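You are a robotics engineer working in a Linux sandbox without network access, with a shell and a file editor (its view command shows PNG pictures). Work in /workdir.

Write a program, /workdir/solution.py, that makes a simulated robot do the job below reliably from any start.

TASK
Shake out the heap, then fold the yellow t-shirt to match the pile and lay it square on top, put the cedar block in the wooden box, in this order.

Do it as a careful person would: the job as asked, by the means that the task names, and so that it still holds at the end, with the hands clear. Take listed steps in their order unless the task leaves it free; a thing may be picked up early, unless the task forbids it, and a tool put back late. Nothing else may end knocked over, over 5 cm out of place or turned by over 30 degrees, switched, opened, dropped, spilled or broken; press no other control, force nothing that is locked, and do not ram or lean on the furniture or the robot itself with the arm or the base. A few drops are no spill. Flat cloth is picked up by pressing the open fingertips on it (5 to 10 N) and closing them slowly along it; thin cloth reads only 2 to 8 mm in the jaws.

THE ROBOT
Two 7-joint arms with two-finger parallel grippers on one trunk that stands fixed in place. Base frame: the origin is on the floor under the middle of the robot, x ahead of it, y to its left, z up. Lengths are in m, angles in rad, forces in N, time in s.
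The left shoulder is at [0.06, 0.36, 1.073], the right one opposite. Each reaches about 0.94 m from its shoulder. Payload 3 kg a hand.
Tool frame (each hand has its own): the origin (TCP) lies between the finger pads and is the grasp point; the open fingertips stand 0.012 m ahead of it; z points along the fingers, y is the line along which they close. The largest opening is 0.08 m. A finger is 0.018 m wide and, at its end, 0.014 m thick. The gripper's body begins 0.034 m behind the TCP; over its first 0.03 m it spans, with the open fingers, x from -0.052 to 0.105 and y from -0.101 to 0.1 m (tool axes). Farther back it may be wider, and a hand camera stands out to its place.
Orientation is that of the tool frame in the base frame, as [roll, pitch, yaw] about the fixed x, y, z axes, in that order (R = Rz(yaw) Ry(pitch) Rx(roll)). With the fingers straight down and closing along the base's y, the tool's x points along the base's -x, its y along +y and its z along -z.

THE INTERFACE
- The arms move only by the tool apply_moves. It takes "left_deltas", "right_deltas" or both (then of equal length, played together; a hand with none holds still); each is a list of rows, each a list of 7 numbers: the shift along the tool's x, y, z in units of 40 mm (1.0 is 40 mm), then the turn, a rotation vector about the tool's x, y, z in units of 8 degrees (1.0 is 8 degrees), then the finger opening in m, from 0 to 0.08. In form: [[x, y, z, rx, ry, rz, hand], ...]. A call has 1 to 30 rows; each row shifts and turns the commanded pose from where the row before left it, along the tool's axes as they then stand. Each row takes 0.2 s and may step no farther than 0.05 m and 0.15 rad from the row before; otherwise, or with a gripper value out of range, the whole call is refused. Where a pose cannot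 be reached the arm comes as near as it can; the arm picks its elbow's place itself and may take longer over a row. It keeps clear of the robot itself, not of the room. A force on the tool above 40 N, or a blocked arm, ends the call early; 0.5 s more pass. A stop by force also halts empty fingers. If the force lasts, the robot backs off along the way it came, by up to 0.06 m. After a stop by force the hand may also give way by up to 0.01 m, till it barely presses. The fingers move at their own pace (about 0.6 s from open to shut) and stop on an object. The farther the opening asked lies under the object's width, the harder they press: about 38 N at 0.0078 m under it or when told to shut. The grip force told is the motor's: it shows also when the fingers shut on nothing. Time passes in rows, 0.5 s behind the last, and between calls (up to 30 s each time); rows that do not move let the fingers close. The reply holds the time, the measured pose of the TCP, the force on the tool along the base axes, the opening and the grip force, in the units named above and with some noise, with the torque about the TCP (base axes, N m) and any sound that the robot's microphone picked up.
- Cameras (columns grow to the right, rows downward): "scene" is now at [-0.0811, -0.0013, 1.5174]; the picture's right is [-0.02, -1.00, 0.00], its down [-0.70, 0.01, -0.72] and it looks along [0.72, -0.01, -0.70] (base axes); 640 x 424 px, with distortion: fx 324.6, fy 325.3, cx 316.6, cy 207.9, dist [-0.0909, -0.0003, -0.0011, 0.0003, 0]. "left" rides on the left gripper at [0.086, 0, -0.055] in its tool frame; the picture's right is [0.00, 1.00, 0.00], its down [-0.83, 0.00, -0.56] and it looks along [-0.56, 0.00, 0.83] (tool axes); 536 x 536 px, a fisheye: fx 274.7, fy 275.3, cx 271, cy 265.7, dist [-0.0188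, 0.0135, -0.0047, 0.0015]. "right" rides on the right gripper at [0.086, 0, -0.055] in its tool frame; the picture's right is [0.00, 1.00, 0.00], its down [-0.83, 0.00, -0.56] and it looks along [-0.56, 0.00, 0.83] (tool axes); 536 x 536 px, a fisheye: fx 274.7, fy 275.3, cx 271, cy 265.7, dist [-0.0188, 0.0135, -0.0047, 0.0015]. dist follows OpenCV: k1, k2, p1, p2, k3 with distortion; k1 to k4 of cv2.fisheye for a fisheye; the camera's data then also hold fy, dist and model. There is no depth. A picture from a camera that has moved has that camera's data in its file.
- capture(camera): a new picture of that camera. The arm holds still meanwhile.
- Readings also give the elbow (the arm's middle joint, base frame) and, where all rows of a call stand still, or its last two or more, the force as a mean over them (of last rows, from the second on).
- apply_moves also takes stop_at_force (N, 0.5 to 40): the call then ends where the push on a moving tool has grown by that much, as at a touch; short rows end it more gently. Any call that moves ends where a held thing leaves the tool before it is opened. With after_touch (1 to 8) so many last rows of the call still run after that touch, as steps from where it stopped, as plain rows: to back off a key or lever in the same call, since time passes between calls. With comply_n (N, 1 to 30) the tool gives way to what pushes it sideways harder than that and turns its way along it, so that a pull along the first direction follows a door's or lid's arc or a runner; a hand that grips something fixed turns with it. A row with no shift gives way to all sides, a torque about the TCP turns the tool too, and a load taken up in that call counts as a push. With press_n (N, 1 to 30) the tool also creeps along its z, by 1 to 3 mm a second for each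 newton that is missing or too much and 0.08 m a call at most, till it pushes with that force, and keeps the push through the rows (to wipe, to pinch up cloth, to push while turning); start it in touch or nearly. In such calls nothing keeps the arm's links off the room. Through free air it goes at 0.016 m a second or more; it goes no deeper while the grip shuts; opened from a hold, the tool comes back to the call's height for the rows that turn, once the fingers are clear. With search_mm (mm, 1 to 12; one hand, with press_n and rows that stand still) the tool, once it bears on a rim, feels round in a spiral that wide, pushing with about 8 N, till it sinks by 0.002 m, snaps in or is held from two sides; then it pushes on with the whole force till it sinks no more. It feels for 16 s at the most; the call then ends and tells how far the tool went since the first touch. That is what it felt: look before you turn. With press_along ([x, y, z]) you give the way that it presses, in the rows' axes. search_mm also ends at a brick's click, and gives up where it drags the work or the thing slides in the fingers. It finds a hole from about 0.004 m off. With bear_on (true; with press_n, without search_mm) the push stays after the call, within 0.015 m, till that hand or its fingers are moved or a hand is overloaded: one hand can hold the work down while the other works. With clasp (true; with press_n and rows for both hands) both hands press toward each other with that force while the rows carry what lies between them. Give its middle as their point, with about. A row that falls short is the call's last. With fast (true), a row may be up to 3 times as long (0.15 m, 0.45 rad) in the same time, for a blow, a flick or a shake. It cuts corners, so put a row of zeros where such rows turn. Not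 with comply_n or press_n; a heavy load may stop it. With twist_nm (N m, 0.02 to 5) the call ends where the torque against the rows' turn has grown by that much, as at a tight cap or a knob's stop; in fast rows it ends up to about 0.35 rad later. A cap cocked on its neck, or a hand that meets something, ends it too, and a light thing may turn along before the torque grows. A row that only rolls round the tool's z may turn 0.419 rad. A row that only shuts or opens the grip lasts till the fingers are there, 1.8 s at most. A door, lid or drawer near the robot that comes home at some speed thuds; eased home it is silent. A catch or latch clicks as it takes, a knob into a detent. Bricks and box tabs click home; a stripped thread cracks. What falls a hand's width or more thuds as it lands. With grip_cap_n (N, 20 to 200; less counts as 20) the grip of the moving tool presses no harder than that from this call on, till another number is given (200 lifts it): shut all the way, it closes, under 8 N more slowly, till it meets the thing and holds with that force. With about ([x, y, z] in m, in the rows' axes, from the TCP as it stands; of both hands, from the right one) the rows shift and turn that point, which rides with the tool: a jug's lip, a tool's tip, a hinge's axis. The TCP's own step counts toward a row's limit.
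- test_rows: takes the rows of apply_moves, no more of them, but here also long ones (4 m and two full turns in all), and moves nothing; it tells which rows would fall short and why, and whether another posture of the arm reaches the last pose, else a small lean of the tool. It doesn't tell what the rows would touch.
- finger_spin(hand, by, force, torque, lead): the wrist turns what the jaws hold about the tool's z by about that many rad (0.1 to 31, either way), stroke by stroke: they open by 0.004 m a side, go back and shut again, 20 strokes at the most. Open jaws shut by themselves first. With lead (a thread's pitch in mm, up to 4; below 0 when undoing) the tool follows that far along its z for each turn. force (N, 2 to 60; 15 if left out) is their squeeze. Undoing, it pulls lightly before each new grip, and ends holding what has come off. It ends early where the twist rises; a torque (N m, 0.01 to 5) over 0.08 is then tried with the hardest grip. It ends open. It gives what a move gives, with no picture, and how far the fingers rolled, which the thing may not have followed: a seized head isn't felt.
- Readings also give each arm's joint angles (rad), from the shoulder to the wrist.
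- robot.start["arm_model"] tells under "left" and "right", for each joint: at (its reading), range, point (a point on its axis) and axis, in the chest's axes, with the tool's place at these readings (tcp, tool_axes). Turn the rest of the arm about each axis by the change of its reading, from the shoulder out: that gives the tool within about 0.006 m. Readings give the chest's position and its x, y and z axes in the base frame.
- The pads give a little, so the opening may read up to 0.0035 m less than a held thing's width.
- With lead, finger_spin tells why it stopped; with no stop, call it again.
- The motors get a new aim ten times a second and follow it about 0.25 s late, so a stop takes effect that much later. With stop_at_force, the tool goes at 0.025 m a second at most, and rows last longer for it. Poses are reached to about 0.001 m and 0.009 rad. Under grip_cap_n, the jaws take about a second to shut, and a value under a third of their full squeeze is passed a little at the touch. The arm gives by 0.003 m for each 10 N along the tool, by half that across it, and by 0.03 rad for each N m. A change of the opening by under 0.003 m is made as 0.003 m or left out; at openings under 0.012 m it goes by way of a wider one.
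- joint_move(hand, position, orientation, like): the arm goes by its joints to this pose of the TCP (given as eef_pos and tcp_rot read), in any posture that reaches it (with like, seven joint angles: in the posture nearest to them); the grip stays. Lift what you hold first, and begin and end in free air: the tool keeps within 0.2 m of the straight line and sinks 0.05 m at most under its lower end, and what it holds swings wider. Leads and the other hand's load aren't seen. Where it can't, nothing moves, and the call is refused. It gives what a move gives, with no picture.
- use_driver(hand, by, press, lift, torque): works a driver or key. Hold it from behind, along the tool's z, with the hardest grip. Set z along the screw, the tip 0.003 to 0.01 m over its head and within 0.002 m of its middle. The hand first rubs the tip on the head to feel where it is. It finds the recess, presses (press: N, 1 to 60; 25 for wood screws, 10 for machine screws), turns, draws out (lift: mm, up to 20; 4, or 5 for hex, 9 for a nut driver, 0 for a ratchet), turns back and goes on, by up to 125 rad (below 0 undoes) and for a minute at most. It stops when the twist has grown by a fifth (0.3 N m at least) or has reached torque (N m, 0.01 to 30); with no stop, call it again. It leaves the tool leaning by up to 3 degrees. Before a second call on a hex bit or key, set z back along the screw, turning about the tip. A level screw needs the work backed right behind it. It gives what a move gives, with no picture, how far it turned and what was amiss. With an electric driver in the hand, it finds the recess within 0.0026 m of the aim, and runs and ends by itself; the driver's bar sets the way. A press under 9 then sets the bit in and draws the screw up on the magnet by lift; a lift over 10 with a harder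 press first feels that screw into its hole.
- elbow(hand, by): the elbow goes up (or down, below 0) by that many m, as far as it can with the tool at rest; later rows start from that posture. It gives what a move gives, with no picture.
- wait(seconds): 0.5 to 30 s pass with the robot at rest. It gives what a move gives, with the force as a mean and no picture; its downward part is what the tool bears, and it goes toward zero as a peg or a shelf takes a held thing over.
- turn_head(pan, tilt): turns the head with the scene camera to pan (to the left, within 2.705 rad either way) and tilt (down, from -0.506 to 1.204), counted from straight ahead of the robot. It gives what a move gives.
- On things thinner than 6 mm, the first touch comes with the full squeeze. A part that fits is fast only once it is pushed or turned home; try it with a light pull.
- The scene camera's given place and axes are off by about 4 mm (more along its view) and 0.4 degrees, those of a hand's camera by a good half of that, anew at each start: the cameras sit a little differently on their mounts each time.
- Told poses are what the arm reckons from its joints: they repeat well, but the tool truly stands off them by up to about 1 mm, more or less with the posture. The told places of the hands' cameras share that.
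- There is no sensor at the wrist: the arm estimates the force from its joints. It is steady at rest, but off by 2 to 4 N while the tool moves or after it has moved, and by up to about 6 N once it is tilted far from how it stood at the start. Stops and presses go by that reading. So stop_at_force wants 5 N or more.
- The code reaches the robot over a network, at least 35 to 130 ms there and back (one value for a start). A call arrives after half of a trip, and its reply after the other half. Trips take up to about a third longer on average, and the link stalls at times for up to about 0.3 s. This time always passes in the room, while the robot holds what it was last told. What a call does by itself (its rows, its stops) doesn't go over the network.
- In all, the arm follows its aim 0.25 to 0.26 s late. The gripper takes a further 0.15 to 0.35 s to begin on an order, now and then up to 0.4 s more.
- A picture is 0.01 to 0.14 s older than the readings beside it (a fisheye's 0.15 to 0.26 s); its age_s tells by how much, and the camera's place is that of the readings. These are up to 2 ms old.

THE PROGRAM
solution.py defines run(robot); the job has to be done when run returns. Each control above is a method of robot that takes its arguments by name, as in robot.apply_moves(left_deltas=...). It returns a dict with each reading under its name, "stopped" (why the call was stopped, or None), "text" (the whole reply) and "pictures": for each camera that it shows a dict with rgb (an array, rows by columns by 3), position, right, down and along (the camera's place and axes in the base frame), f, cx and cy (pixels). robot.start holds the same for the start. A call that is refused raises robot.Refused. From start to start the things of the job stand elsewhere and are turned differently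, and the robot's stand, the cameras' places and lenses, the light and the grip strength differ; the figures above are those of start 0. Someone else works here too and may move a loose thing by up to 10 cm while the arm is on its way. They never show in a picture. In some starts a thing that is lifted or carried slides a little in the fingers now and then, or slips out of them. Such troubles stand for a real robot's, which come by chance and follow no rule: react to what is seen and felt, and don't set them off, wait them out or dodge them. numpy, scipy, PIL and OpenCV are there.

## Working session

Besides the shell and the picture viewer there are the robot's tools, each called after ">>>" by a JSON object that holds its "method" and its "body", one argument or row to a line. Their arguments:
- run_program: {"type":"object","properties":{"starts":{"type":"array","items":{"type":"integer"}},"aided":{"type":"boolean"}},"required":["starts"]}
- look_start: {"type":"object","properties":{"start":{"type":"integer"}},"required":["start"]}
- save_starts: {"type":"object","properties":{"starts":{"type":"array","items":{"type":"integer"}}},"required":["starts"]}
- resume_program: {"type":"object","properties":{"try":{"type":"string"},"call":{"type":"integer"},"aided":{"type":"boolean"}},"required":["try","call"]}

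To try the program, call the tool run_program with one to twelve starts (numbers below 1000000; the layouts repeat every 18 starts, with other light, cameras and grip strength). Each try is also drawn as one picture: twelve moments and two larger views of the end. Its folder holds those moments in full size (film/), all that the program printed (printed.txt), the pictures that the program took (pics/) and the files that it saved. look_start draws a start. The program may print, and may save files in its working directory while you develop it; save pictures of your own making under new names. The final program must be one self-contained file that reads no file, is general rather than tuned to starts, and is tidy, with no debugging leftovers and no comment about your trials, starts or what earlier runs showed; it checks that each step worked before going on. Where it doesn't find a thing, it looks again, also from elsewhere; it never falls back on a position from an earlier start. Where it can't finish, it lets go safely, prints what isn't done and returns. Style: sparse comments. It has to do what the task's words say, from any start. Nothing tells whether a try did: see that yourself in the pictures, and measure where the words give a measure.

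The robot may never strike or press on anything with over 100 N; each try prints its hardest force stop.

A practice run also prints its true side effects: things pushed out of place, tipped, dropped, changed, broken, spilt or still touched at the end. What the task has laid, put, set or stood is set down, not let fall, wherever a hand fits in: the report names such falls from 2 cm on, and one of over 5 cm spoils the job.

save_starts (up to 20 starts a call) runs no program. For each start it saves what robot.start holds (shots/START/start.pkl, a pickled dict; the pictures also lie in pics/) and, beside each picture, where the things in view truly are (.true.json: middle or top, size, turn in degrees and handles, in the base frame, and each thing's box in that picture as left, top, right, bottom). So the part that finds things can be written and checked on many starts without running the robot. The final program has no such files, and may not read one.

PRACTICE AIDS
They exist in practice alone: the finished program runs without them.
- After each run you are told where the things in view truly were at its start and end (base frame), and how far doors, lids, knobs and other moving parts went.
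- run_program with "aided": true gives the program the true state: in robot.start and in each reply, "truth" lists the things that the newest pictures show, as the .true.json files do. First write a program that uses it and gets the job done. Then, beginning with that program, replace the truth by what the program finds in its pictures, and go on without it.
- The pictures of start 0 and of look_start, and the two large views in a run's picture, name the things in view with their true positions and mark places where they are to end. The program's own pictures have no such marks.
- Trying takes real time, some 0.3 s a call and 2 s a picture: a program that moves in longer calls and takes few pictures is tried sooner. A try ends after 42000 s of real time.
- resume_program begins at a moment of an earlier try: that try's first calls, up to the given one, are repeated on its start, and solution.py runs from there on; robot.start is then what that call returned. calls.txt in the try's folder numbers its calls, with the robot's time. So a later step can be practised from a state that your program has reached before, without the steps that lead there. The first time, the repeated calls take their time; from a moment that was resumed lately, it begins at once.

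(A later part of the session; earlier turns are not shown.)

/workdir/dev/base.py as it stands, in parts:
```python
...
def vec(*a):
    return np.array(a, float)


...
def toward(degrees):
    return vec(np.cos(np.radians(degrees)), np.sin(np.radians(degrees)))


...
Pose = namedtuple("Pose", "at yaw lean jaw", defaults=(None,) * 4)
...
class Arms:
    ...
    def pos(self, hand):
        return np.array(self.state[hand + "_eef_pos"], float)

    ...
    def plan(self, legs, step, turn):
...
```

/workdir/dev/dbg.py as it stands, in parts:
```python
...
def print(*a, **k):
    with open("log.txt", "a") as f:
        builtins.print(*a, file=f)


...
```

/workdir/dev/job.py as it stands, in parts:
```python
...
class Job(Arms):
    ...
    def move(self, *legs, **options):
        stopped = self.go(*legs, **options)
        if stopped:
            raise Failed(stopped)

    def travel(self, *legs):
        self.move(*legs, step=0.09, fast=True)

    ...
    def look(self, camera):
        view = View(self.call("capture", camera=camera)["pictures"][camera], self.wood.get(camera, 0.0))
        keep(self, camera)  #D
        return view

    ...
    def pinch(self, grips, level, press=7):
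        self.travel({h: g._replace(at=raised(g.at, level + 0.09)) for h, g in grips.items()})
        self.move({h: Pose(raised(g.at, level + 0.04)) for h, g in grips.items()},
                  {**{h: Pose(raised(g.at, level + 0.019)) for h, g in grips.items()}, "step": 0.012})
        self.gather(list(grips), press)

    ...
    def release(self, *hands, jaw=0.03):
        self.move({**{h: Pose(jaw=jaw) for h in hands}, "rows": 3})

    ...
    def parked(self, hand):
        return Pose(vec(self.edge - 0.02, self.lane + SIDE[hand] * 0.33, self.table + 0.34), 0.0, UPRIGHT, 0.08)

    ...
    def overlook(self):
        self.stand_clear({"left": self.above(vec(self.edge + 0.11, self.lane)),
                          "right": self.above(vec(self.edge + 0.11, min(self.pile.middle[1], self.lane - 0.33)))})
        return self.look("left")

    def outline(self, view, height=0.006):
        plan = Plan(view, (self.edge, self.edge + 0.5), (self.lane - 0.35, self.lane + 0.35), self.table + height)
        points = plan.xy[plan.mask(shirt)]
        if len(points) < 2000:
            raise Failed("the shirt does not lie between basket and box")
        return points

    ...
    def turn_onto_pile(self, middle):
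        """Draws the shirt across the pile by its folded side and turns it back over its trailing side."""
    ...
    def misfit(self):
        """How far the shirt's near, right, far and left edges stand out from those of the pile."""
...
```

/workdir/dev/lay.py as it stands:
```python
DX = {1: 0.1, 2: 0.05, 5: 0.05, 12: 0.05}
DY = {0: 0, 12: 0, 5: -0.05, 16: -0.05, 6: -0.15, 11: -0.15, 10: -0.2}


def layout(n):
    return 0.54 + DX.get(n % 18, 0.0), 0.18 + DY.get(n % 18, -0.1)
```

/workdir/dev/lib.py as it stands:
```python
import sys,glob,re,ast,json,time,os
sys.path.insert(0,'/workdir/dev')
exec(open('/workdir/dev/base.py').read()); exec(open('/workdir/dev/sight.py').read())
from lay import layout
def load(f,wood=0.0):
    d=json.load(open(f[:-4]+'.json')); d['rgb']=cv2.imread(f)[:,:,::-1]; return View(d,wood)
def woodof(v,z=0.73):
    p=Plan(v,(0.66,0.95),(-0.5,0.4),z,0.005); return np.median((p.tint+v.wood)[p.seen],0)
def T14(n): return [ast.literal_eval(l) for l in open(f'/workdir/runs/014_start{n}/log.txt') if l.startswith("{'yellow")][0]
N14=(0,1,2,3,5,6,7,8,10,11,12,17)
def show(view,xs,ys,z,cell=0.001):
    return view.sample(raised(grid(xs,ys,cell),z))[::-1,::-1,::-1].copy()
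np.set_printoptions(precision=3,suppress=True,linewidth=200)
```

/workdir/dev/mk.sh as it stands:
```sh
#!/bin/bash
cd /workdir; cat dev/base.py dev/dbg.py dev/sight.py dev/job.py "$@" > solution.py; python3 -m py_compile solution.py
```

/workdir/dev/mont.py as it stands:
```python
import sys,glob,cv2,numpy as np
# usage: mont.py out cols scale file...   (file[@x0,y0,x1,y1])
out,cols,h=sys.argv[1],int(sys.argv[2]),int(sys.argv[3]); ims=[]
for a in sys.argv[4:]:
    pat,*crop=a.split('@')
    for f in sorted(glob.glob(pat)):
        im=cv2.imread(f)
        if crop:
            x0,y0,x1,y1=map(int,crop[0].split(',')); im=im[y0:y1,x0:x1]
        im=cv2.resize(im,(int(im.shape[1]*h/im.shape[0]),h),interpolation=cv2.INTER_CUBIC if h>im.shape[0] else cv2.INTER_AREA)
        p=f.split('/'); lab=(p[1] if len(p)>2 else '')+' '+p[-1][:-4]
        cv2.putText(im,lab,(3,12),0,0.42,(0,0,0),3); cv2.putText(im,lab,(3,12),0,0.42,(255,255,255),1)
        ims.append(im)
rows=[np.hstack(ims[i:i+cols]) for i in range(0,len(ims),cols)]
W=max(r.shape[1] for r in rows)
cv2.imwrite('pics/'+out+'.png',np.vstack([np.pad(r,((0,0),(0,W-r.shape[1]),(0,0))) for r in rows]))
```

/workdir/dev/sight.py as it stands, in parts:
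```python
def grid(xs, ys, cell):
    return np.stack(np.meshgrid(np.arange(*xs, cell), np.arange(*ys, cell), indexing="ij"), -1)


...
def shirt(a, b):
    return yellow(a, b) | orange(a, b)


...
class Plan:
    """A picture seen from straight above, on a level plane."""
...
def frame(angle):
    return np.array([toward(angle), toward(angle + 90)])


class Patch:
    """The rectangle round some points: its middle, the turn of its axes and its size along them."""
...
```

View /workdir/pics/a.png

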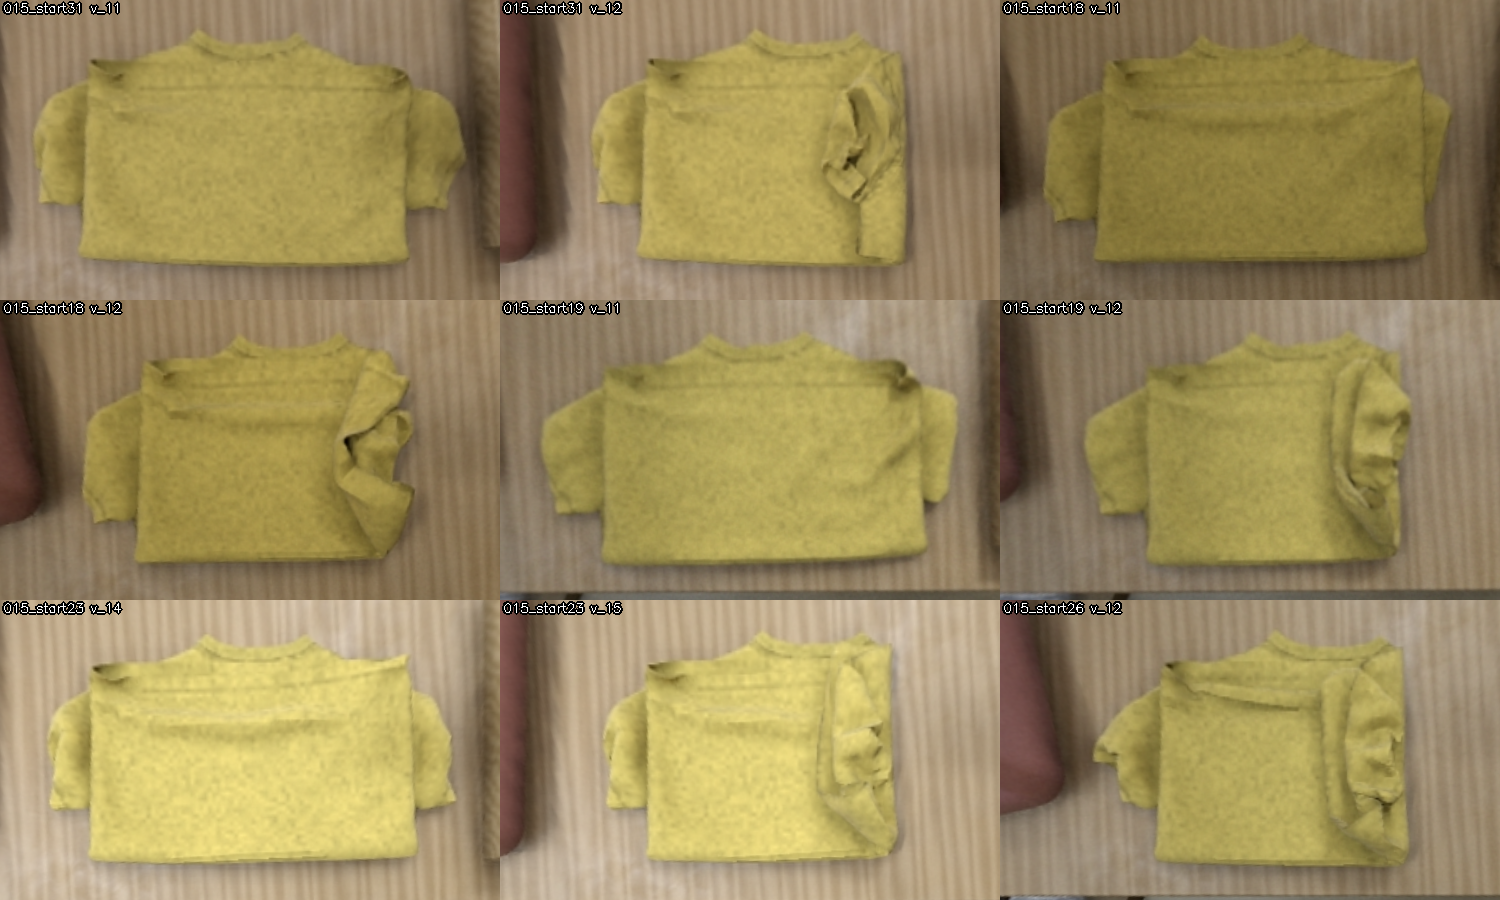

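View /workdir/pics/b.png

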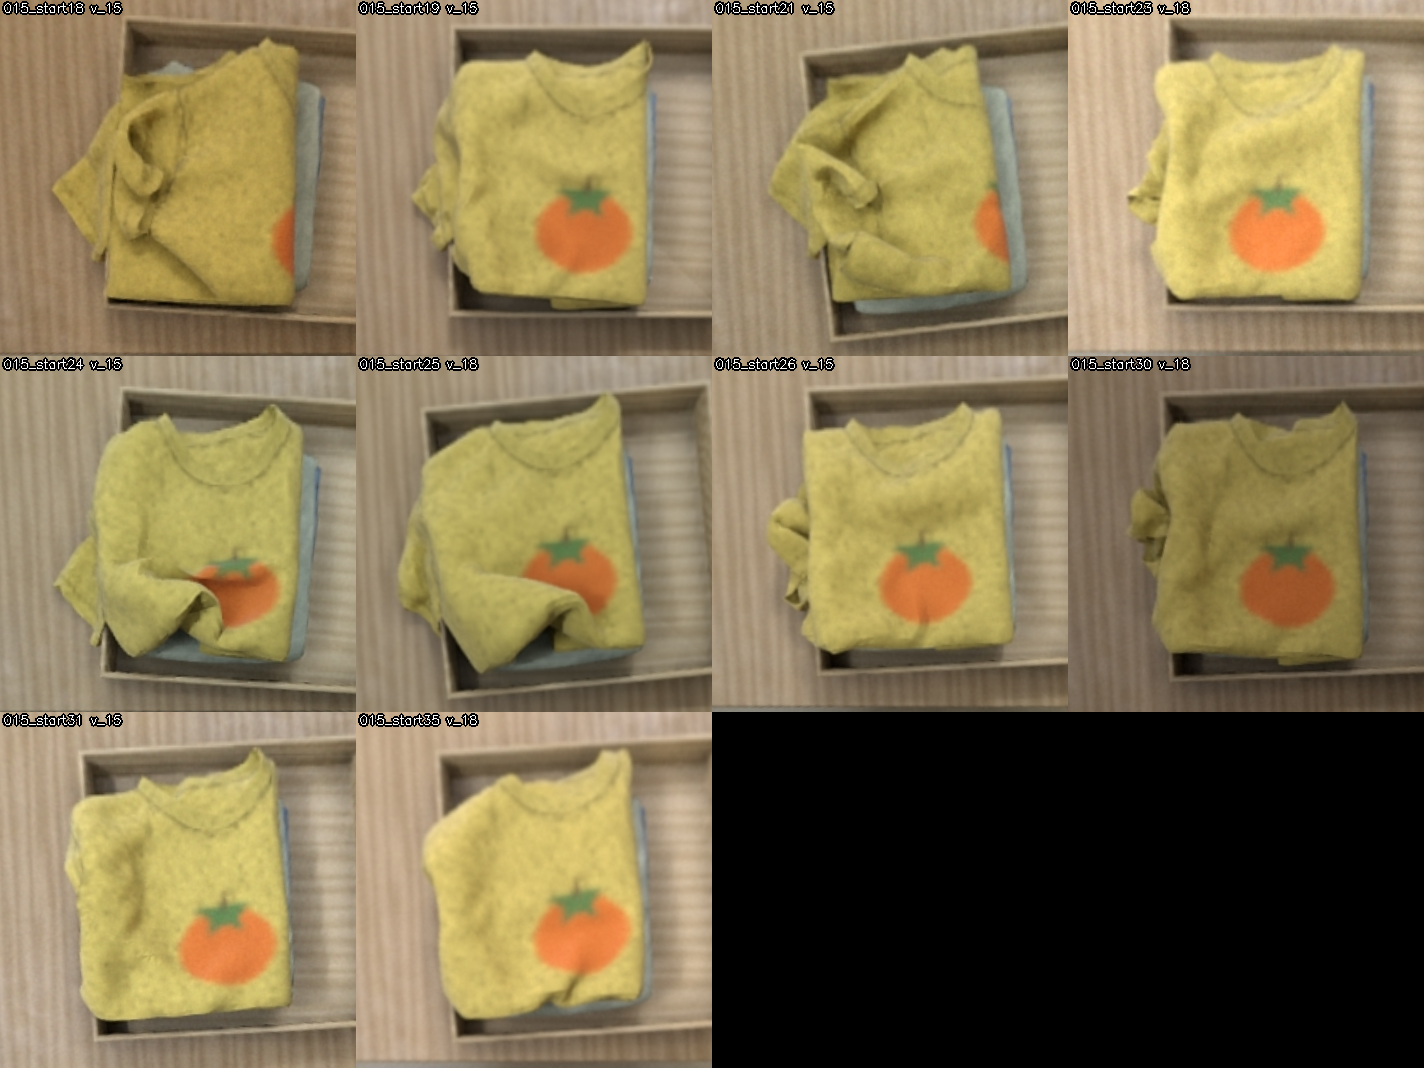

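```bash
cd /workdir; cat dev/p3.py | head -70; ls runs/010_start16 runs/011_start16 runs/013_start16 runs/009_start16; cat dev/p4.py
```

```text
def release(A, hands=HANDS, jaw=0.03):
    A.go({**{h: Pose(jaw=jaw) for h in hands}, "rows": 3})


def over(A, edge, y, height=0.28):
    A.go({h: Pose(A.pos(h) + 0.07 * UP) for h in HANDS if A.pos(h)[2] < 0.9},
         {"left": Pose(vec(edge + 0.1, y, TZ + height), 0.0, NO, 0.08), "right": Pose(vec(edge + 0.03, y - 0.33, 0.95), 45.0, NO, 0.08)}, step=0.09, fast=True)


def flaps(A, pts, y0):
    x = np.percentile(pts[:, 0], 1) + 0.10
    band = pts[abs(pts[:, 0] - x) < 0.015]
    u = {h: np.max(SIDE[h] * (band[:, 1] - y0)) - 0.012 for h in HANDS}
    pinch(A, {h: Pose(vec(x, y0 + SIDE[h] * u[h]), 90.0, NO if h == "left" else 12 * toward(-90), 0.03) for h in HANDS})
    for h in HANDS:
        s, end = SIDE[h], 0.245 - u[h]
        tip = 0.0 if h == "left" else 45.0
        legs = [(u[h] - 0.01, 0.04, 0.2), (0.15, 0.068, 0.4), (0.115, 0.076, 0.6), (0.085, 0.066, 0.8), (end, 0.04, 1.0)]
        A.go(*[{h: Pose(vec(x, y0 + s * a, TZ + z), lean=vec(0, s * tip * k))} for a, z, k in legs], step=0.035)
        release(A, [h], 0.02)
        if tip:
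            A.go({h: Pose(A.pos(h) + vec(0, -s * 0.03, 0.02))})
        if h == "left":
            A.go({h: Pose(A.pos(h) + 0.06 * UP)}, {h: Pose(vec(x - 0.05, y0 + 0.22, 1.0), 30.0)}, step=0.09, fast=True)


def run(robot):
    A = Arms(robot)
    edge, yc = layout(start_no())
    pile = dict(centre=[0.732, -0.227, 0.766], yaw=-86.0)
    y0 = 0.112
    half, y, x = np.linalg.norm(A.pos("left") - A.pos("right")) / 2, (A.pos("left") + A.pos("right"))[1] / 2, edge + 0.045
    A.go(pair(x - 0.145, y, TZ + 0.09, half), pair(x - 0.045, y, TZ + 0.165, half), pair(x + 0.025, y, TZ + 0.155, half), pair(x + 0.155, y, TZ + 0.028, half), step=0.04)
    release(A)
    over(A, edge, y0)
    pts = outline(A, "5half", edge, yc)
    flaps(A, pts, y0)
    over(A, edge, y0)
    pts = outline(A, "7two", edge, yc)
    shot(A, "7two")
    x0 = np.percentile(pts[:, 0], 1)
    y = np.mean(np.percentile(pts[pts[:, 0] < x0 + 0.06][:, 1], [2, 98]))
    A.go({"left": Pose(vec(0.62, 0.42, 0.95), -90.0, 60 * toward(-90)), "right": Pose(vec(edge + 0.03, y - 0.1, 0.9), -68.0)}, step=0.09, fast=True)
    pinch(A, {"right": Pose(vec(x0 + 0.012, y), -86.0, vec(8, 0), 0.05)}, z=TZ + 0.004)
    P = A.pos("right")
    A.go({"right": Pose(P + vec(0.015, 0, 0.05))}, {"right": Pose(P + vec(0.07, 0, 0.14), lean=NO)}, {"right": Pose(P + vec(0.17, 0, 0.22))})
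    shot(A, "8lift", ("scene", "left"))
    c, way = np.array(pile["centre"]), vec(*toward(pile["yaw"] + 90), 0)
    top = vec(c[0], c[1], 0.777)
    A.go({"right": Pose(P + vec(0.17, -0.05, 0.30), -40.0)},
         {"right": Pose(top + 0.115 * way + 0.26 * UP, -86.0 + 180 + pile["yaw"] + 90, NO), "left": Pose(vec(0.70, 0.15, 0.98))})
    shot(A, "9over", ("scene", "left"))
    A.go({"right": Pose(top + 0.10 * way + 0.228 * UP)}, {"right": Pose(top + 0.0 * way + 0.16 * UP, lean=15 * way[:2])}, step=0.03)
    shot(A, "9mid", ("left",))
    A.go({"right": Pose(top - 0.07 * way + 0.085 * UP, lean=30 * way[:2])}, {"right": Pose(top - 0.10 * way + 0.03 * UP, lean=42 * way[:2])}, step=0.03)
    shot(A, "9down", ("left",))
    release(A, ["right"])
    A.go({"right": Pose(A.pos("right") + vec(-0.04, 0, 0.04))}, {"right": Pose(top + vec(-0.04, 0, 0.25), 0.0, NO, 0.08), "left": Pose(vec(0.6, 0.3, 1.0))}, step=0.09, fast=True)
    shot(A, "9placed", ("right", "scene"))
    print(truth(A))
runs/009_start16:
calls.txt
film
film.png
log.txt
pics
printed.txt
solution.py
v_4near_scene.json
v_4near_scene.png
v_4open_scene.json
v_4open_scene.png
v_5half_left.json
v_5half_left.png
v_5half_scene.json
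v_5half_scene.png
v_5pageleft_scene.json
v_5pageleft_scene.png
v_5pageright_scene.json
v_5pageright_scene.png
v_6one_left.json
v_6one_left.png
v_7two_left.json
v_7two_left.png
v_7two_scene.json
v_7two_scene.png
v_8lift_right.json
v_8lift_right.png
v_8lift_scene.json
v_8lift_scene.png
v_9over_scene.json
v_9over_scene.png
v_9placed_right.json
v_9placed_right.png
v_9placed_scene.json
v_9placed_scene.png

runs/010_start16:
calls.txt
film
film.png
log.txt
pics
printed.txt
solution.py
v_5half_left.json
v_5half_left.png
v_7two_left.json
v_7two_left.png
v_7two_scene.json
v_7two_scene.png
v_8lift_left.json
v_8lift_left.png
v_8lift_scene.json
v_8lift_scene.png
v_9down_left.json
v_9down_left.png
v_9mid_left.json
v_9mid_left.png
v_9over_left.json
v_9over_left.png
v_9over_scene.json
v_9over_scene.png
v_9placed_right.json
v_9placed_right.png
v_9placed_scene.json
v_9placed_scene.png

runs/011_start16:
calls.txt
film
film.png
log.txt
pics
printed.txt
solution.py
v_5half_left.json
v_5half_left.png
v_7two_left.json
v_7two_left.png
v_7two_scene.json
v_7two_scene.png
v_8lift_left.json
v_8lift_left.png
v_8lift_scene.json
v_8lift_scene.png
v_9down_left.json
v_9down_left.png
v_9mid_left.json
v_9mid_left.png
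v_9over_left.json
v_9over_left.png
v_9over_scene.json
v_9over_scene.png
v_9placed_right.json
v_9placed_right.png
v_9placed_scene.json
v_9placed_scene.png

runs/013_start16:
calls.txt
film
film.png
log.txt
pics
printed.txt
solution.py
v_8lift_left.json
v_8lift_left.png
v_8lift_scene.json
v_8lift_scene.png
v_8part_left.json
v_8part_left.png
v_9down_left.json
v_9down_left.png
v_9mid_left.json
v_9mid_left.png
v_9over_left.json
v_9over_left.png
v_9over_scene.json
v_9over_scene.png
v_9placed_right.json
v_9placed_right.png
v_9placed_scene.json
v_9placed_scene.png
v_9slid_right.json
v_9slid_right.png


def release(A, hands=HANDS, jaw=0.03):
    A.go({**{h: Pose(jaw=jaw) for h in hands}, "rows": 3})


def run(robot):
    A = Arms(robot)
    edge, yc = layout(start_no())
    pile = dict(centre=[0.732, -0.227, 0.766], yaw=-86.0)
    x, y = 0.69, 0.02
    A.go({"left": Pose(vec(0.56, 0.38, 0.93), -70.0, 62 * toward(-70)), "right": Pose(vec(x - 0.05, y - 0.1, 0.9), 0.0)}, step=0.09, fast=True)
    pinch(A, {"right": Pose(vec(x, y + 0.012), 0.0, vec(0, 14), 0.048)}, 9, z=TZ + 0.006)
    P = A.pos("right")
    c, way = np.array(pile["centre"]), vec(*toward(pile["yaw"] + 180), 0)
    top = vec(c[0], c[1], 0.777)
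    hinge = top - 0.105 * way
    A.go({"right": Pose(P + vec(0, 0.0, 0.05))}, {"right": Pose(P + vec(0.01, -0.04, 0.10))},
         {"right": Pose(top + 0.0 * way + 0.10 * UP, pile["yaw"] + 90), "left": Pose(vec(0.54, 0.2, 0.97), -60.0, 62 * toward(-60))})
    shot(A, "8part", ("left",))
    A.go({"right": Pose(hinge - 0.135 * way + 0.12 * UP), "left": Pose(vec(0.52, 0.05, 0.99), -55.0, 62 * toward(-55))})
    shot(A, "8lift", ("scene", "left"))
    A.go({"right": Pose(hinge - 0.08 * way + 0.16 * UP)}, {"right": Pose(hinge + 0.0 * way + 0.178 * UP, lean=NO)}, step=0.04)
    shot(A, "9over", ("scene", "left"))
    A.go({"right": Pose(hinge + 0.08 * way + 0.16 * UP, lean=-10 * way[:2]), "left": Pose(vec(0.50, 0.18, 0.99))}, {"right": Pose(hinge + 0.14 * way + 0.115 * UP, lean=-22 * way[:2])}, step=0.04)
    shot(A, "9mid", ("left",))
    A.go({"right": Pose(hinge + 0.18 * way + 0.035 * UP, lean=-38 * way[:2])}, step=0.03)
    shot(A, "9down", ("left",))
    release(A, ["right"], 0.035)
    A.go({"right": Pose(A.pos("right") + 0.04 * way + 0.04 * UP)}, {"right": Pose(top + vec(-0.04, 0, 0.25), 0.0, NO, 0.08), "left": Pose(vec(0.55, 0.3, 1.0))}, step=0.09, fast=True)
    shot(A, "9placed", ("right", "scene"))
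    print(truth(A))
    A.go({"right": Pose(top + 0.07 * UP)})
    A.go({"right": Pose(top + 0.035 * UP)}, step=0.02)
    A.go({"right": Pose(top + 0.015 * UP)}, stop_at_force=5)
    say(A, "pressed")
    A.go({"right": Pose(A.pos("right") + vec(-0.025, 0, 0.0), 12.0)}, step=0.012)
    say(A, "slid")
    A.go({"right": Pose(top + vec(-0.025, 0, 0.1))}, {"right": Pose(top + vec(-0.04, 0, 0.25), 0.0, NO, 0.08)}, step=0.09, fast=True)
    shot(A, "9slid", ("right",))
    print(truth(A), truth(A, "folded green t-shirt"))
```

```bash
cd /workdir; cat > /tmp/x.py <<'E'
exec(open('/workdir/dev/lib.py').read())
ims=[]
for f in ['runs/009_start16/v_6one_left.png','runs/009_start16/v_7two_left.png','runs/010_start16/v_7two_left.png','runs/011_start16/v_7two_left.png']:
    v=load(f); ims.append(show(v,(0.55,0.85),(-0.1,0.33),0.74,0.0008))
v=load('runs/013_start16/v_9placed_right.png'); ims.append(show(v,(0.58,0.88),(-0.45,-0.02),0.79,0.0008))
v=load('runs/013_start16/v_9slid_right.png'); ims.append(show(v,(0.58,0.88),(-0.45,-0.02),0.79,0.0008))
h=min(i.shape[0] for i in ims); w=min(i.shape[1] for i in ims); ims=[i[:h,:w] for i in ims]
cv2.imwrite('pics/a.png',np.vstack([np.hstack(ims[:3]),np.hstack(ims[3:])]))
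E
python3 /tmp/x.py; python3 dev/mont.py b 3 400 'runs/013_start16/v_8*_left.png' 'runs/013_start16/v_9over_left.png' 'runs/013_start16/v_9mid_left.png' 'runs/013_start16/v_9down_left.png' 'runs/009_start16/v_5pageright_scene.png@160,100,480,420'
```

```text
(no output)
```

View /workdir/pics/a.png

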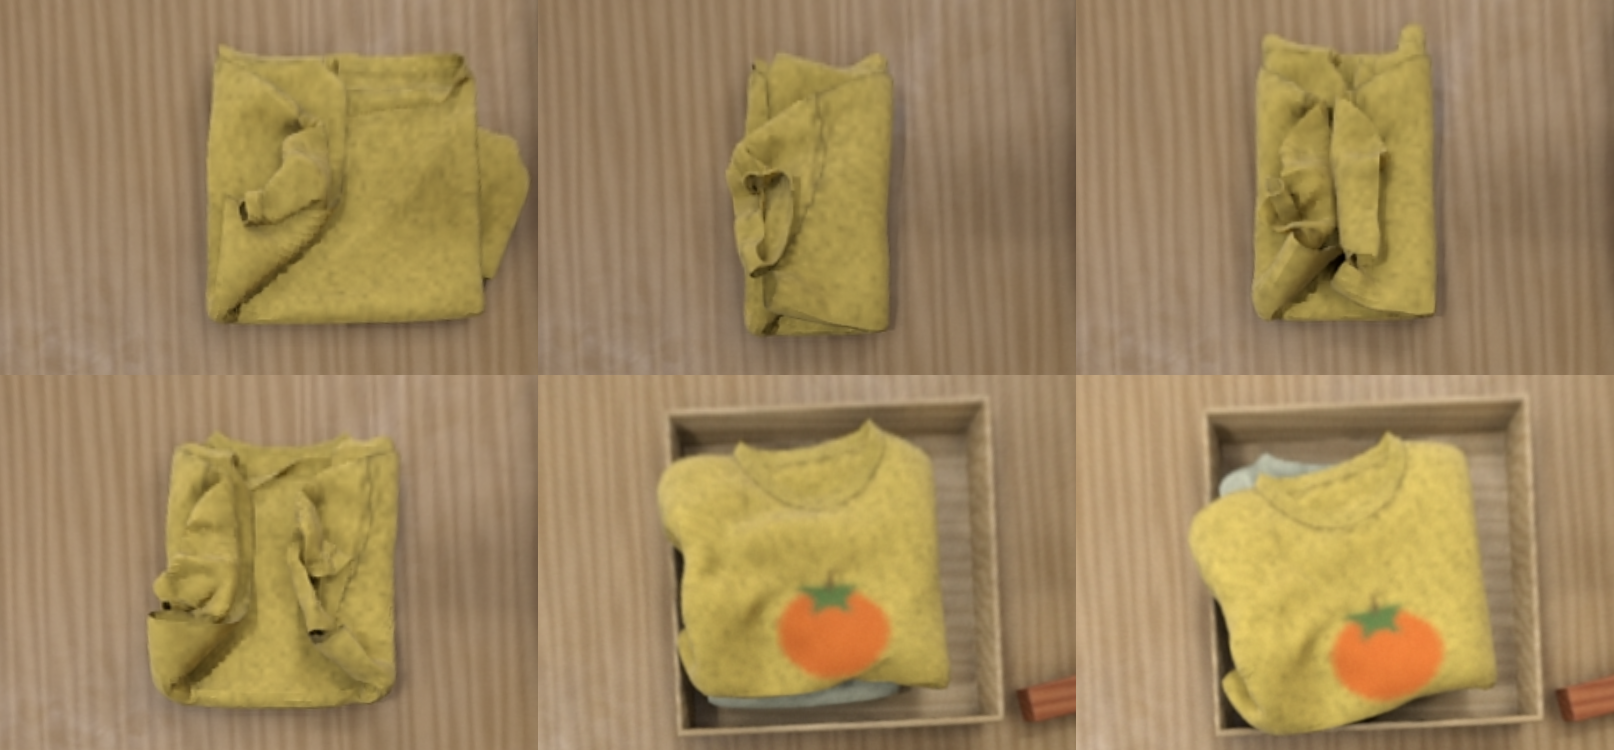

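View /workdir/pics/b.png

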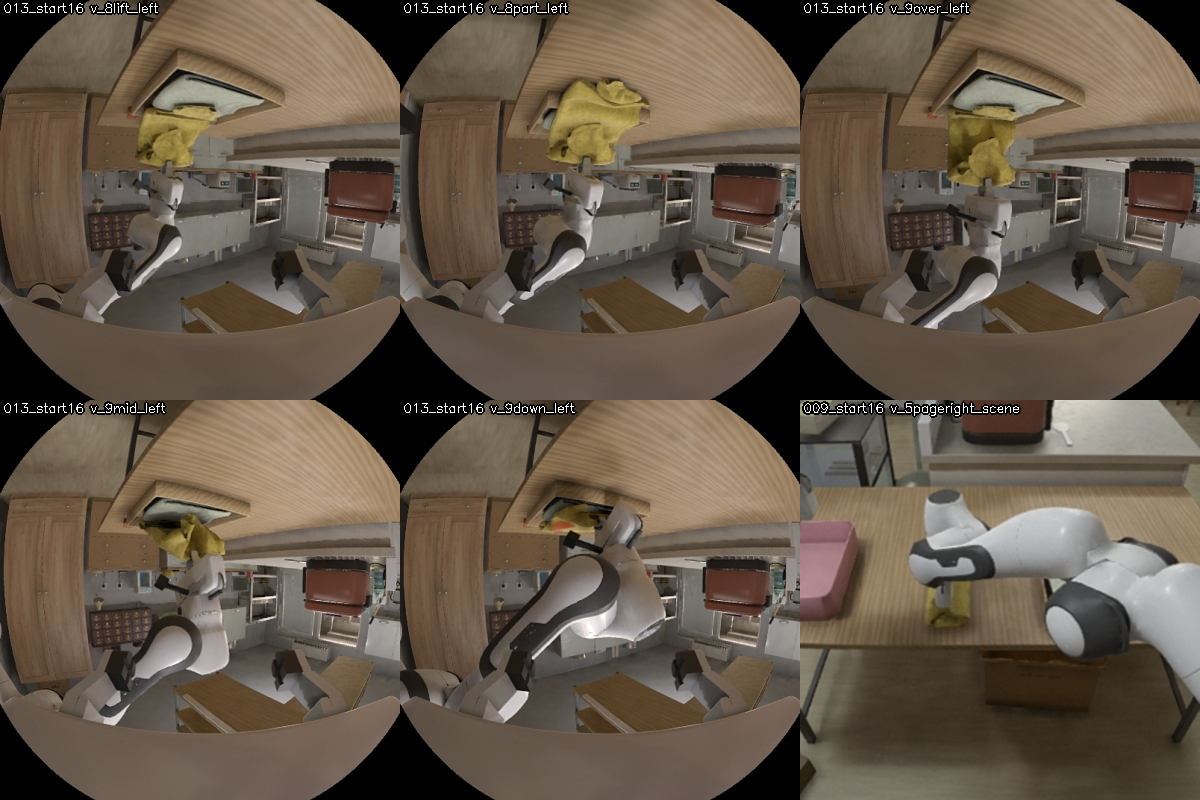

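```bash
cd /workdir; for n in 18 19 21 24 25; do echo == $n; grep -v '^  #' runs/015_start$n/log.txt | cut -c1-170 | grep -E 'survey|half|flap|placed|pile'; grep 'fold_side' runs/015_start$n/log.txt | cut -c1-40; done; sed -n 30,46p runs/015_start18/calls.txt; cat runs/015_start18/v_11*.json; echo; cat runs/015_start18/v_13*.json; echo; cat runs/015_start18/v_14*.json; cat dev/mock4.py
```

```text
== 18
pile (array([ 0.701, -0.183]), np.float64(-1.5), array([0.207, 0.178]))
survey 0.736 0.54 0.047 -0.075 0.162 0.431
half near 0.598 len 0.214 width 0.324 middle 0.162 out -0.182 0.216
pile (array([ 0.703, -0.182]), np.float64(-2.0), array([0.209, 0.178]))
flap near 0.598 len 0.212 fold -0.102 tip 0.212
placed [ 0.014 -0.028  0.005  0.047] [0.225 0.199] 3.0
  # v_11_fold_side_left t=70.5 {'centre'
== 19
pile (array([ 0.814, -0.281]), np.float64(1.0), array([0.216, 0.186]))
survey 0.723 0.643 0.045 -0.174 0.069 0.351
half near 0.673 len 0.220 width 0.318 middle 0.066 out -0.189 0.223
pile (array([ 0.811, -0.279]), np.float64(1.0), array([0.21, 0.18]))
flap near 0.673 len 0.218 fold -0.091 tip 0.219
placed [ 0.012 -0.014 -0.001  0.028] [0.221 0.192] -2.5
  # v_11_fold_side_left t=67.9 {'centre'
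== 21
pile (array([ 0.703, -0.276]), np.float64(7.5), array([0.213, 0.183]))
survey 0.725 0.541 0.045 -0.16 0.085 0.372
half near 0.573 len 0.218 width 0.322 middle 0.084 out -0.177 0.221
pile (array([ 0.702, -0.277]), np.float64(8.0), array([0.21 , 0.179]))
flap near 0.575 len 0.216 fold -0.105 tip 0.223
placed [-0.012 -0.031  0.012  0.039] [0.209 0.187] 1.5
  # v_11_fold_side_left t=68.8 {'centre'
== 24
pile (array([ 0.698, -0.326]), np.float64(-2.5), array([0.213, 0.181]))
survey 0.729 0.542 0.043 -0.218 0.021 0.296
half near 0.598 len 0.214 width 0.322 middle 0.016 out -0.197 0.201
pile (array([ 0.698, -0.326]), np.float64(-2.5), array([0.211, 0.18 ]))
flap near 0.598 len 0.212 fold -0.075 tip 0.203
placed [-0.006 -0.021  0.005  0.041] [0.211 0.198] -2.0
  # v_11_fold_side_left t=75.6 {'centre'
== 25
pile (array([ 0.727, -0.274]), np.float64(6.5), array([0.212, 0.182]))
survey 0.729 0.536 0.045 -0.161 0.071 0.33
half near 0.564 len 0.232 width 0.317 middle 0.080 out -0.198 0.212
pile (array([ 0.727, -0.274]), np.float64(7.0), array([0.211, 0.179]))
flap near 0.566 len 0.226 fold -0.086 tip 0.208
placed [-0.011 -0.013  0.009  0.01 ] [0.208 0.176] 2.5
  # v_14_fold_side_left t=88.3 {'centre'
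30 55.5 s apply_moves
31 61.2 s apply_moves
32 61.4 s capture
33 65.5 s apply_moves
34 67.5 s apply_moves
35 70.5 s apply_moves
36 70.6 s capture
37 72.9 s apply_moves
38 75.3 s apply_moves
39 76.7 s apply_moves
40 79.5 s apply_moves
41 81.5 s apply_moves
42 82.8 s apply_moves
43 84.9 s apply_moves
44 85.1 s capture
45 85.3 s capture
46 87.9 s apply_moves
{"position": [0.5638, 0.1618, 1.1068], "right": [-0.0002, 1.0, -0.0007], "down": [0.8247, 0.0007, 0.5655], "along": [0.5655, -0.0004, -0.8247], "f": 274.7, "cx": 271.0, "cy": 265.7, "fy": 275.3, "dist": [-0.0188, 0.0135, -0.0047, 0.0015], "model": "fisheye", "age_s": 0.239, "wood": [-0.15416090190410614, -0.2978008985519409]}
{"position": [0.5647, -0.1821, 1.1062], "right": [-0.0033, 1.0, -0.0056], "down": [0.8268, 0.0059, 0.5626], "along": [0.5625, -0.0027, -0.8268], "f": 274.7, "cx": 271.0, "cy": 265.7, "fy": 275.3, "dist": [-0.0188, 0.0135, -0.0047, 0.0015], "model": "fisheye", "age_s": 0.225, "wood": [-0.18249082565307617, -0.28267771005630493]}
{"position": [-0.0762, -0.0001, 1.5278], "right": [0.0002, -1.0, -0.0001], "down": [-0.6041, 0.0, -0.7969], "along": [0.7969, 0.0002, -0.6041], "f": 389.8, "cx": 316.6, "cy": 207.9, "fy": 390.7, "dist": [-0.0909, -0.0003, -0.0011, 0.0003, 0.0], "model": "radial", "age_s": 0.04, "wood": [-0.1602952480316162, -0.27059829235076904]}"""Kinematic + clearance check of the whole job with faked perception. usage: mock4.py start..."""
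import sys; sys.path.insert(0,'/workdir/dev')
from mock import *
import cv2, ast, inspect
from lay import layout
S=load(); vec=S.vec
def pic(f):
    d=json.load(open(f[:-4]+'.json')); d['rgb']=cv2.imread(f)[:,:,::-1].copy(); return d
def rect(x0,x1,y0,y1): return S.grid((x0,x1),(y0,y1),0.002).reshape(-1,2)
body=np.array([(x,y,-0.034) for x in (-.052,-.025,0,.025,.052,.08,.105) for y in np.linspace(-.1,.1,9) if x<.06 or abs(y)<.06]+[(x,y,0.012) for x in (-.009,.009) for y in (-.03,.03)])
for n in map(int,sys.argv[1:]):
    d=f'/tmp/mock/000_start{n}'; os.makedirs(d,exist_ok=True); os.chdir(d); open('log.txt','w').close()
    e,yc=layout(n); r=Robot(n,lambda r:[]); D=f'/workdir/runs/014_start{n}/'
    T=[ast.literal_eval(l) for l in open(D+'log.txt') if l.startswith("{'yellow")][0]
    r.capture=lambda camera:dict(pictures={camera:pic(D+f'v_0over_{camera}.png')},stopped=None,time_s=r.t)
    J=S.Job(r); print('start',n); view=J.survey(); placed=[0]
    P=S.Plan(view,(e,e+.6),(0,.9),0.815); bk=P.xy[P.mask(S.pink)]; P2=S.Plan(view,(e,e+.6),(0,.9),0.73); bk0=P2.xy[P2.mask(S.pink)]
    bk=bk0[::7]-vec(0,.02)
    from scipy.spatial import cKDTree
    tree=cKDTree(bk); old=r.apply_moves
    def apply(**k):
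        hits={}
        for h in H:
            p,R=r.p[h].copy(),r.R[h].copy()
            for row in k.get(h+'_deltas') or []:
                row=np.array(row); p=p+R@row[:3]*.04; R=R@Rot.from_rotvec(np.radians(row[3:6]*8)).as_matrix()
                q=p+body@R.T
                for name,inside,top in (('basket',tree.query(q[:,:2])[0]<0.006,0.815),('pile',(abs(J.pile.local(q[:,:2]))<J.pile.size/2).all(1),0.777+.025*placed[0]),
                        ('rim',abs(abs(J.box.local(q[:,:2])).max(1)-.136)<.012,.77),('table',q[:,0]>e,.728)):
                    if inside.any() and q[inside,2].min()<top+.002*(name!='table'): hits[h,name]=round(min(hits.get((h,name),9),q[inside,2].min()-top),3)
        if hits and inspect.stack()[3].function!='touch' or any(k[1]!='table' for k in hits): print('  HIT',[f.function for f in inspect.stack()[3:6]],hits)
        if 'stop_at_force' in k or 'press_n' in k:
            out=old(**k)
            for h in H:
                if r.p[h][2]<.745: r.p[h][2]=.746
            return r.reply()
        return old(**k)
    r.apply_moves=apply
    L=J.lane
    S.hanging_body=lambda views,top,floor: top+vec(-0.0,-0.05,-0.46)+np.random.rand(500,3)*vec(.03,.03,.1)
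    S.curtain=lambda v,top:(0.29,0.3,0.003)
    def outline(view,height=0.006):
        f=inspect.stack()[1].function
        if f=='take_hem': return rect(e+.055,e+.25,L-.157,L+.157)
        if f=='fold_side': J.x0=r.last-.148; return np.vstack([rect(J.x0,J.x0+.22,L-.165,L+.165),rect(J.x0+.06,J.x0+.15,L-.204,L+.204)])
        return rect(J.x0,J.x0+.22,L-.092,L+.204)
    J.outline=outline
    hd=J.open_out(*J.pick_up(view)); J.fold_in_half(J.take_hem(*hd)); r.last=r.p['left'][0]
    J.turn_onto_pile(J.fold_side()); placed[0]=1
    b=T['cedar block']; blk=[vec(*b['centre'][:2]),b['yaw']]
    J.block_in=lambda *a:S.Patch(blk[0]+rect(-.035,.035,-.016,.016)@S.frame(blk[1]))
    w=J.width; J.width=lambda h:(0.07 if J.aim[h].lean.any() else 0.031)
    sb=J.set_block_down
    def sd(point,yaw,lean,hh): sb(point,yaw,lean,hh); blk[:]=[point,90.0 if hh<.05 else yaw+90]; print('  block moved',hh)
    J.set_block_down=sd
    for _ in range(4):
        if J.stow_block(): break
    print('  time',round(r.t),'calls',r.n, open('log.txt').read().split('survey ')[1].split('\n')[0])
```

```bash
cd /workdir; cat > dev/q0.py <<'E'


def resumed(robot, table, edge, rise, lane, basket, pile, wood):
    job = Job(robot)
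    job.table, job.edge, job.rise, job.lane, job.basket = table, edge, rise, lane, basket
    job.wood = {k: np.array(v) for k, v in wood.items()}
    job.pile = Patch(vec(*pile[:2]) + grid((-.104, .104), (-.089, .089), 0.002).reshape(-1, 2) @ frame(pile[2]), pile[2])
    return job
E
cat > dev/setup.py <<'E'
import sys,re,json,glob
d=sys.argv[1]; L=open(d+'/log.txt').read()
t,e,r,w,l,b=map(float,re.search(r'survey ([-\d. ]+)\n',L).group(1).split())
p=re.search(r'pile \(array\(\[(.*?)\]\), np.float64\((.*?)\)',L)
z=float(re.search(r'pinched.*?p=\[.*?, .*?, (.*?)\]',L).group(1))-0.017
wood={c:json.load(open(sorted(glob.glob(d+f'/v_*_{c}.json'))[-1]))['wood'] for c in ('left','right','scene')}
print('SETUP =',dict(table=round(z,4),edge=e,rise=r,lane=l,basket=b,pile=[*map(float,p.group(1).split(',')),float(p.group(2))],wood=wood))
E
python3 dev/setup.py runs/015_start18 > dev/s18.py; cat dev/s18.py
cat > dev/q1.py <<'E'


def fold_line(self, view, near, middle):
    points = self.outline(view, 0.012)
    return [round(float(middle - np.percentile(points[abs(points[:, 0] - near - a) < 0.012, 1], 0.5)), 3) for a in (0.015, 0.06, 0.1, 0.14, 0.175)]


def fold_side(self):
    points = self.outline(self.overlook())
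    near, far = np.percentile(points[:, 0], [0.5, 99.5])
    right, left = np.percentile(points[points[:, 0] < near + 0.035, 1], [1, 99])
    middle, x = (right + left) / 2, near + 0.1
    band = points[abs(points[:, 0] - x) < 0.015, 1] - middle
    start = -band.min() - 0.012
    print("half near %.3f len %.3f width %.3f middle %.3f out %.3f %.3f" % (near, far - near, left - right, middle, band.min(), band.max()))
    self.travel({"left": self.parked("left"), "right": Pose(vec(x, middle - start, self.table + 0.2), 90.0)})
    self.pinch({"right": Pose(vec(x, middle - start), 90.0, 12 * toward(-90), 0.03)}, self.table)

    def at(u, z, tip):
        return {"right": Pose(vec(x, middle - u, self.table + z), lean=tip * toward(-90))}

    self.move(at(start - 0.01, 0.04, 16), at(0.15, 0.07, 24), at(0.11, 0.078, 34), step=0.035)
    for leg in (at(0.06, 0.06, 45), at(0.02, 0.042, 50), at(-0.015, 0.036, 50)):
        self.move(leg, step=0.03)
        print("held", fold_line(self, self.look("right"), near, middle))
    self.release("right", jaw=0.025)
    self.move({"right": Pose(self.pos("right") + vec(0, 0.03, 0.025))})
    print("free", fold_line(self, self.look("right"), near, middle))
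    return middle


def run(robot):
    job = resumed(robot, **SETUP)
    job.turn_onto_pile(fold_side(job))
    job.misfit()
E
dev/mk.sh dev/q0.py dev/s18.py dev/q1.py
```

```text
SETUP = {'table': 0.731, 'edge': 0.54, 'rise': 0.047, 'lane': 0.162, 'basket': 0.431, 'pile': [0.701, -0.183, -1.5], 'wood': {'left': [-0.15416090190410614, -0.2978008985519409], 'right': [-0.18249082565307617, -0.28267771005630493], 'scene': [-0.1602952480316162, -0.27059829235076904]}}
```

>>> {"method": "resume_program", "body": {
  "try": "015_start18",
  "call": 35,
  "aided": true
}}

```text
start 18: the program crashed; ended at 82 s after 9 calls; force stops 0; side effects: kb tee is still touched; picture: runs/016_start18/film.png
truly, at the start (base frame, m): yellow t-shirt middle [0.699, 0.277, 0.762], its own corners (two of the hem, then the upper outer ends) [[0.695, 0.356, 0.731], [0.704, 0.284, 0.731], [0.601, 0.228, 0.731], [0.776, 0.332, 0.731]], the middle of its top edge [0.677, 0.193, 0.735], 20% lying open; cedar block middle [0.63, -0.443, 0.74], turned -76.0 degrees; wooden box top [0.72, -0.215, 0.735], turned -94.0 degrees; folded green t-shirt middle [0.716, -0.181, 0.766], turned -92.0 degrees; folded blue t-shirt middle [0.726, -0.192, 0.745], turned -95.0 degrees; wooden box middle [0.72, -0.215, 0.75], turned -94.0 degrees
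truly, at the end (base frame, m): yellow t-shirt middle [0.697, 0.189, 0.743], its own corners (two of the hem, then the upper outer ends) [[0.749, 0.055, 0.769], [0.786, 0.314, 0.754], [0.711, 0.349, 0.731], [0.699, 0.08, 0.754]], the middle of its top edge [0.812, 0.177, 0.732], 43% lying open; cedar block middle [0.63, -0.443, 0.74], turned -76.0 degrees; wooden box top [0.72, -0.215, 0.735], turned -94.0 degrees; folded green t-shirt middle [0.716, -0.181, 0.766], turned -92.0 degrees; folded blue t-shirt middle [0.726, -0.192, 0.745], turned -95.0 degrees; wooden box middle [0.72, -0.215, 0.75], turned -94.0 degrees; pink basket middle [0.763, 0.581, 0.772], turned 14.0 degrees
Traceback (most recent call last):
  File "solution.py", line 897, in run
    job.turn_onto_pile(fold_side(job))
                       ~~~~~~~~~^^^^^
  File "solution.py", line 888, in fold_side
    print("held", fold_line(self, self.look("right"), near, middle))
                  ~~~~~~~~~^^^^^^^^^^^^^^^^^^^^^^^^^^^^^^^^^^^^^^^^
  File "solution.py", line 867, in fold_line
    points = self.outline(view, 0.012)
  File "solution.py", line 514, in outline
    raise Failed("the shirt does not lie between basket and box")
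<run_path>.Failed: the shirt does not lie between basket and box
```

```bash
cd /workdir; cut -c1-200 runs/016_start18/log.txt; python3 dev/mont.py a 2 536 'runs/016_start18/v_*right.png' 'runs/016_start18/film/11*'
```

```text
  # v_01_fold_side_left t=71.7 {'centre': [0.696, 0.171, 0.736], 'corners': [[0.74, 0.371, 0.738], [0.634, 0.374, 0.738], [0.601, 0.001, 0.737], [0.794, 0.013, 0.747]], 'top_z': 0.757, 'own_corners': 
half near 0.598 len 0.214 width 0.324 middle 0.162 out -0.182 0.216
pinched real=1180 t=79.5 l p=[0.52, 0.493, 1.073] w=0.0800 F=[1.0, 0.4, -1.2] r p=[0.699, -0.009, 0.749] w=0.0043 F=[0.8, 0.2, 8.2] stop= None
  # v_02_fold_side_right t=82.2 {'centre': [0.697, 0.189, 0.743], 'corners': [[0.74, 0.371, 0.738], [0.633, 0.373, 0.738], [0.598, 0.083, 0.744], [0.802, 0.087, 0.739]], 'top_z': 0.798, 'own_corners':
```

View /workdir/pics/a.png

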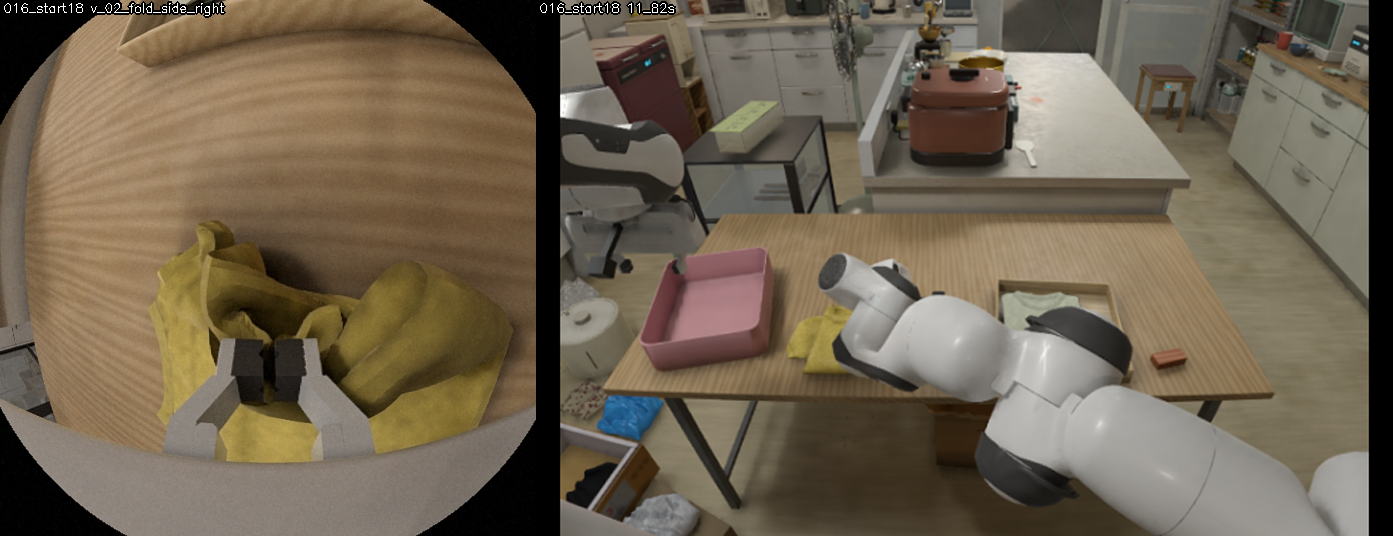

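```bash
cd /workdir; python3 - <<'E'
s=open('dev/q1.py').read()
s=s.replace('''    points = self.outline(view, 0.012)
    return [round(float(middle - np.percentile(points[abs(points[:, 0] - near - a) < 0.012, 1], 0.5)), 3) for a in (0.015, 0.06, 0.1, 0.14, 0.175)]''','''    plan = Plan(view, (near - 0.03, near + 0.25), (middle - 0.25, middle + 0.1), self.table + 0.012)
    points = plan.xy[ndimage.binary_opening(shirt(*np.moveaxis(plan.tint, -1, 0)) & plan.seen)]
    return [round(float(middle - points[abs(points[:, 0] - near - a) < 0.012, 1].min(initial=9)), 3) for a in (0.015, 0.06, 0.1, 0.14, 0.175)]''')
open('dev/q1.py','w').write(s)
E
dev/mk.sh dev/q0.py dev/s18.py dev/q1.py
```

```text
(no output)
```

>>> {"method": "resume_program", "body": {
  "try": "015_start18",
  "call": 35,
  "aided": true
}}

```text
start 18: the program ran to its end; ended at 113 s after 30 calls; force stops 0; side effects: none; picture: runs/017_start18/film.png
truly, at the start (base frame, m): yellow t-shirt middle [0.699, 0.277, 0.762], its own corners (two of the hem, then the upper outer ends) [[0.695, 0.356, 0.731], [0.704, 0.284, 0.731], [0.601, 0.228, 0.731], [0.776, 0.332, 0.731]], the middle of its top edge [0.677, 0.193, 0.735], 20% lying open; cedar block middle [0.63, -0.443, 0.74], turned -76.0 degrees; wooden box top [0.72, -0.215, 0.735], turned -94.0 degrees; folded green t-shirt middle [0.716, -0.181, 0.766], turned -92.0 degrees; folded blue t-shirt middle [0.726, -0.192, 0.745], turned -95.0 degrees; wooden box middle [0.72, -0.215, 0.75], turned -94.0 degrees
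truly, at the end (base frame, m): yellow t-shirt middle [0.698, -0.166, 0.791], its own corners (two of the hem, then the upper outer ends) [[0.778, -0.145, 0.778], [0.787, -0.194, 0.778], [0.709, -0.106, 0.777], [0.737, -0.081, 0.793]], the middle of its top edge [0.807, -0.198, 0.778], 27% lying open; cedar block middle [0.63, -0.443, 0.74], turned -76.0 degrees; wooden box top [0.72, -0.215, 0.735], turned -94.0 degrees; folded green t-shirt middle [0.716, -0.181, 0.766], turned -92.0 degrees; folded blue t-shirt middle [0.726, -0.192, 0.745], turned -95.0 degrees; wooden box middle [0.72, -0.215, 0.75], turned -94.0 degrees; pink basket middle [0.763, 0.581, 0.772], turned 14.0 degrees
```

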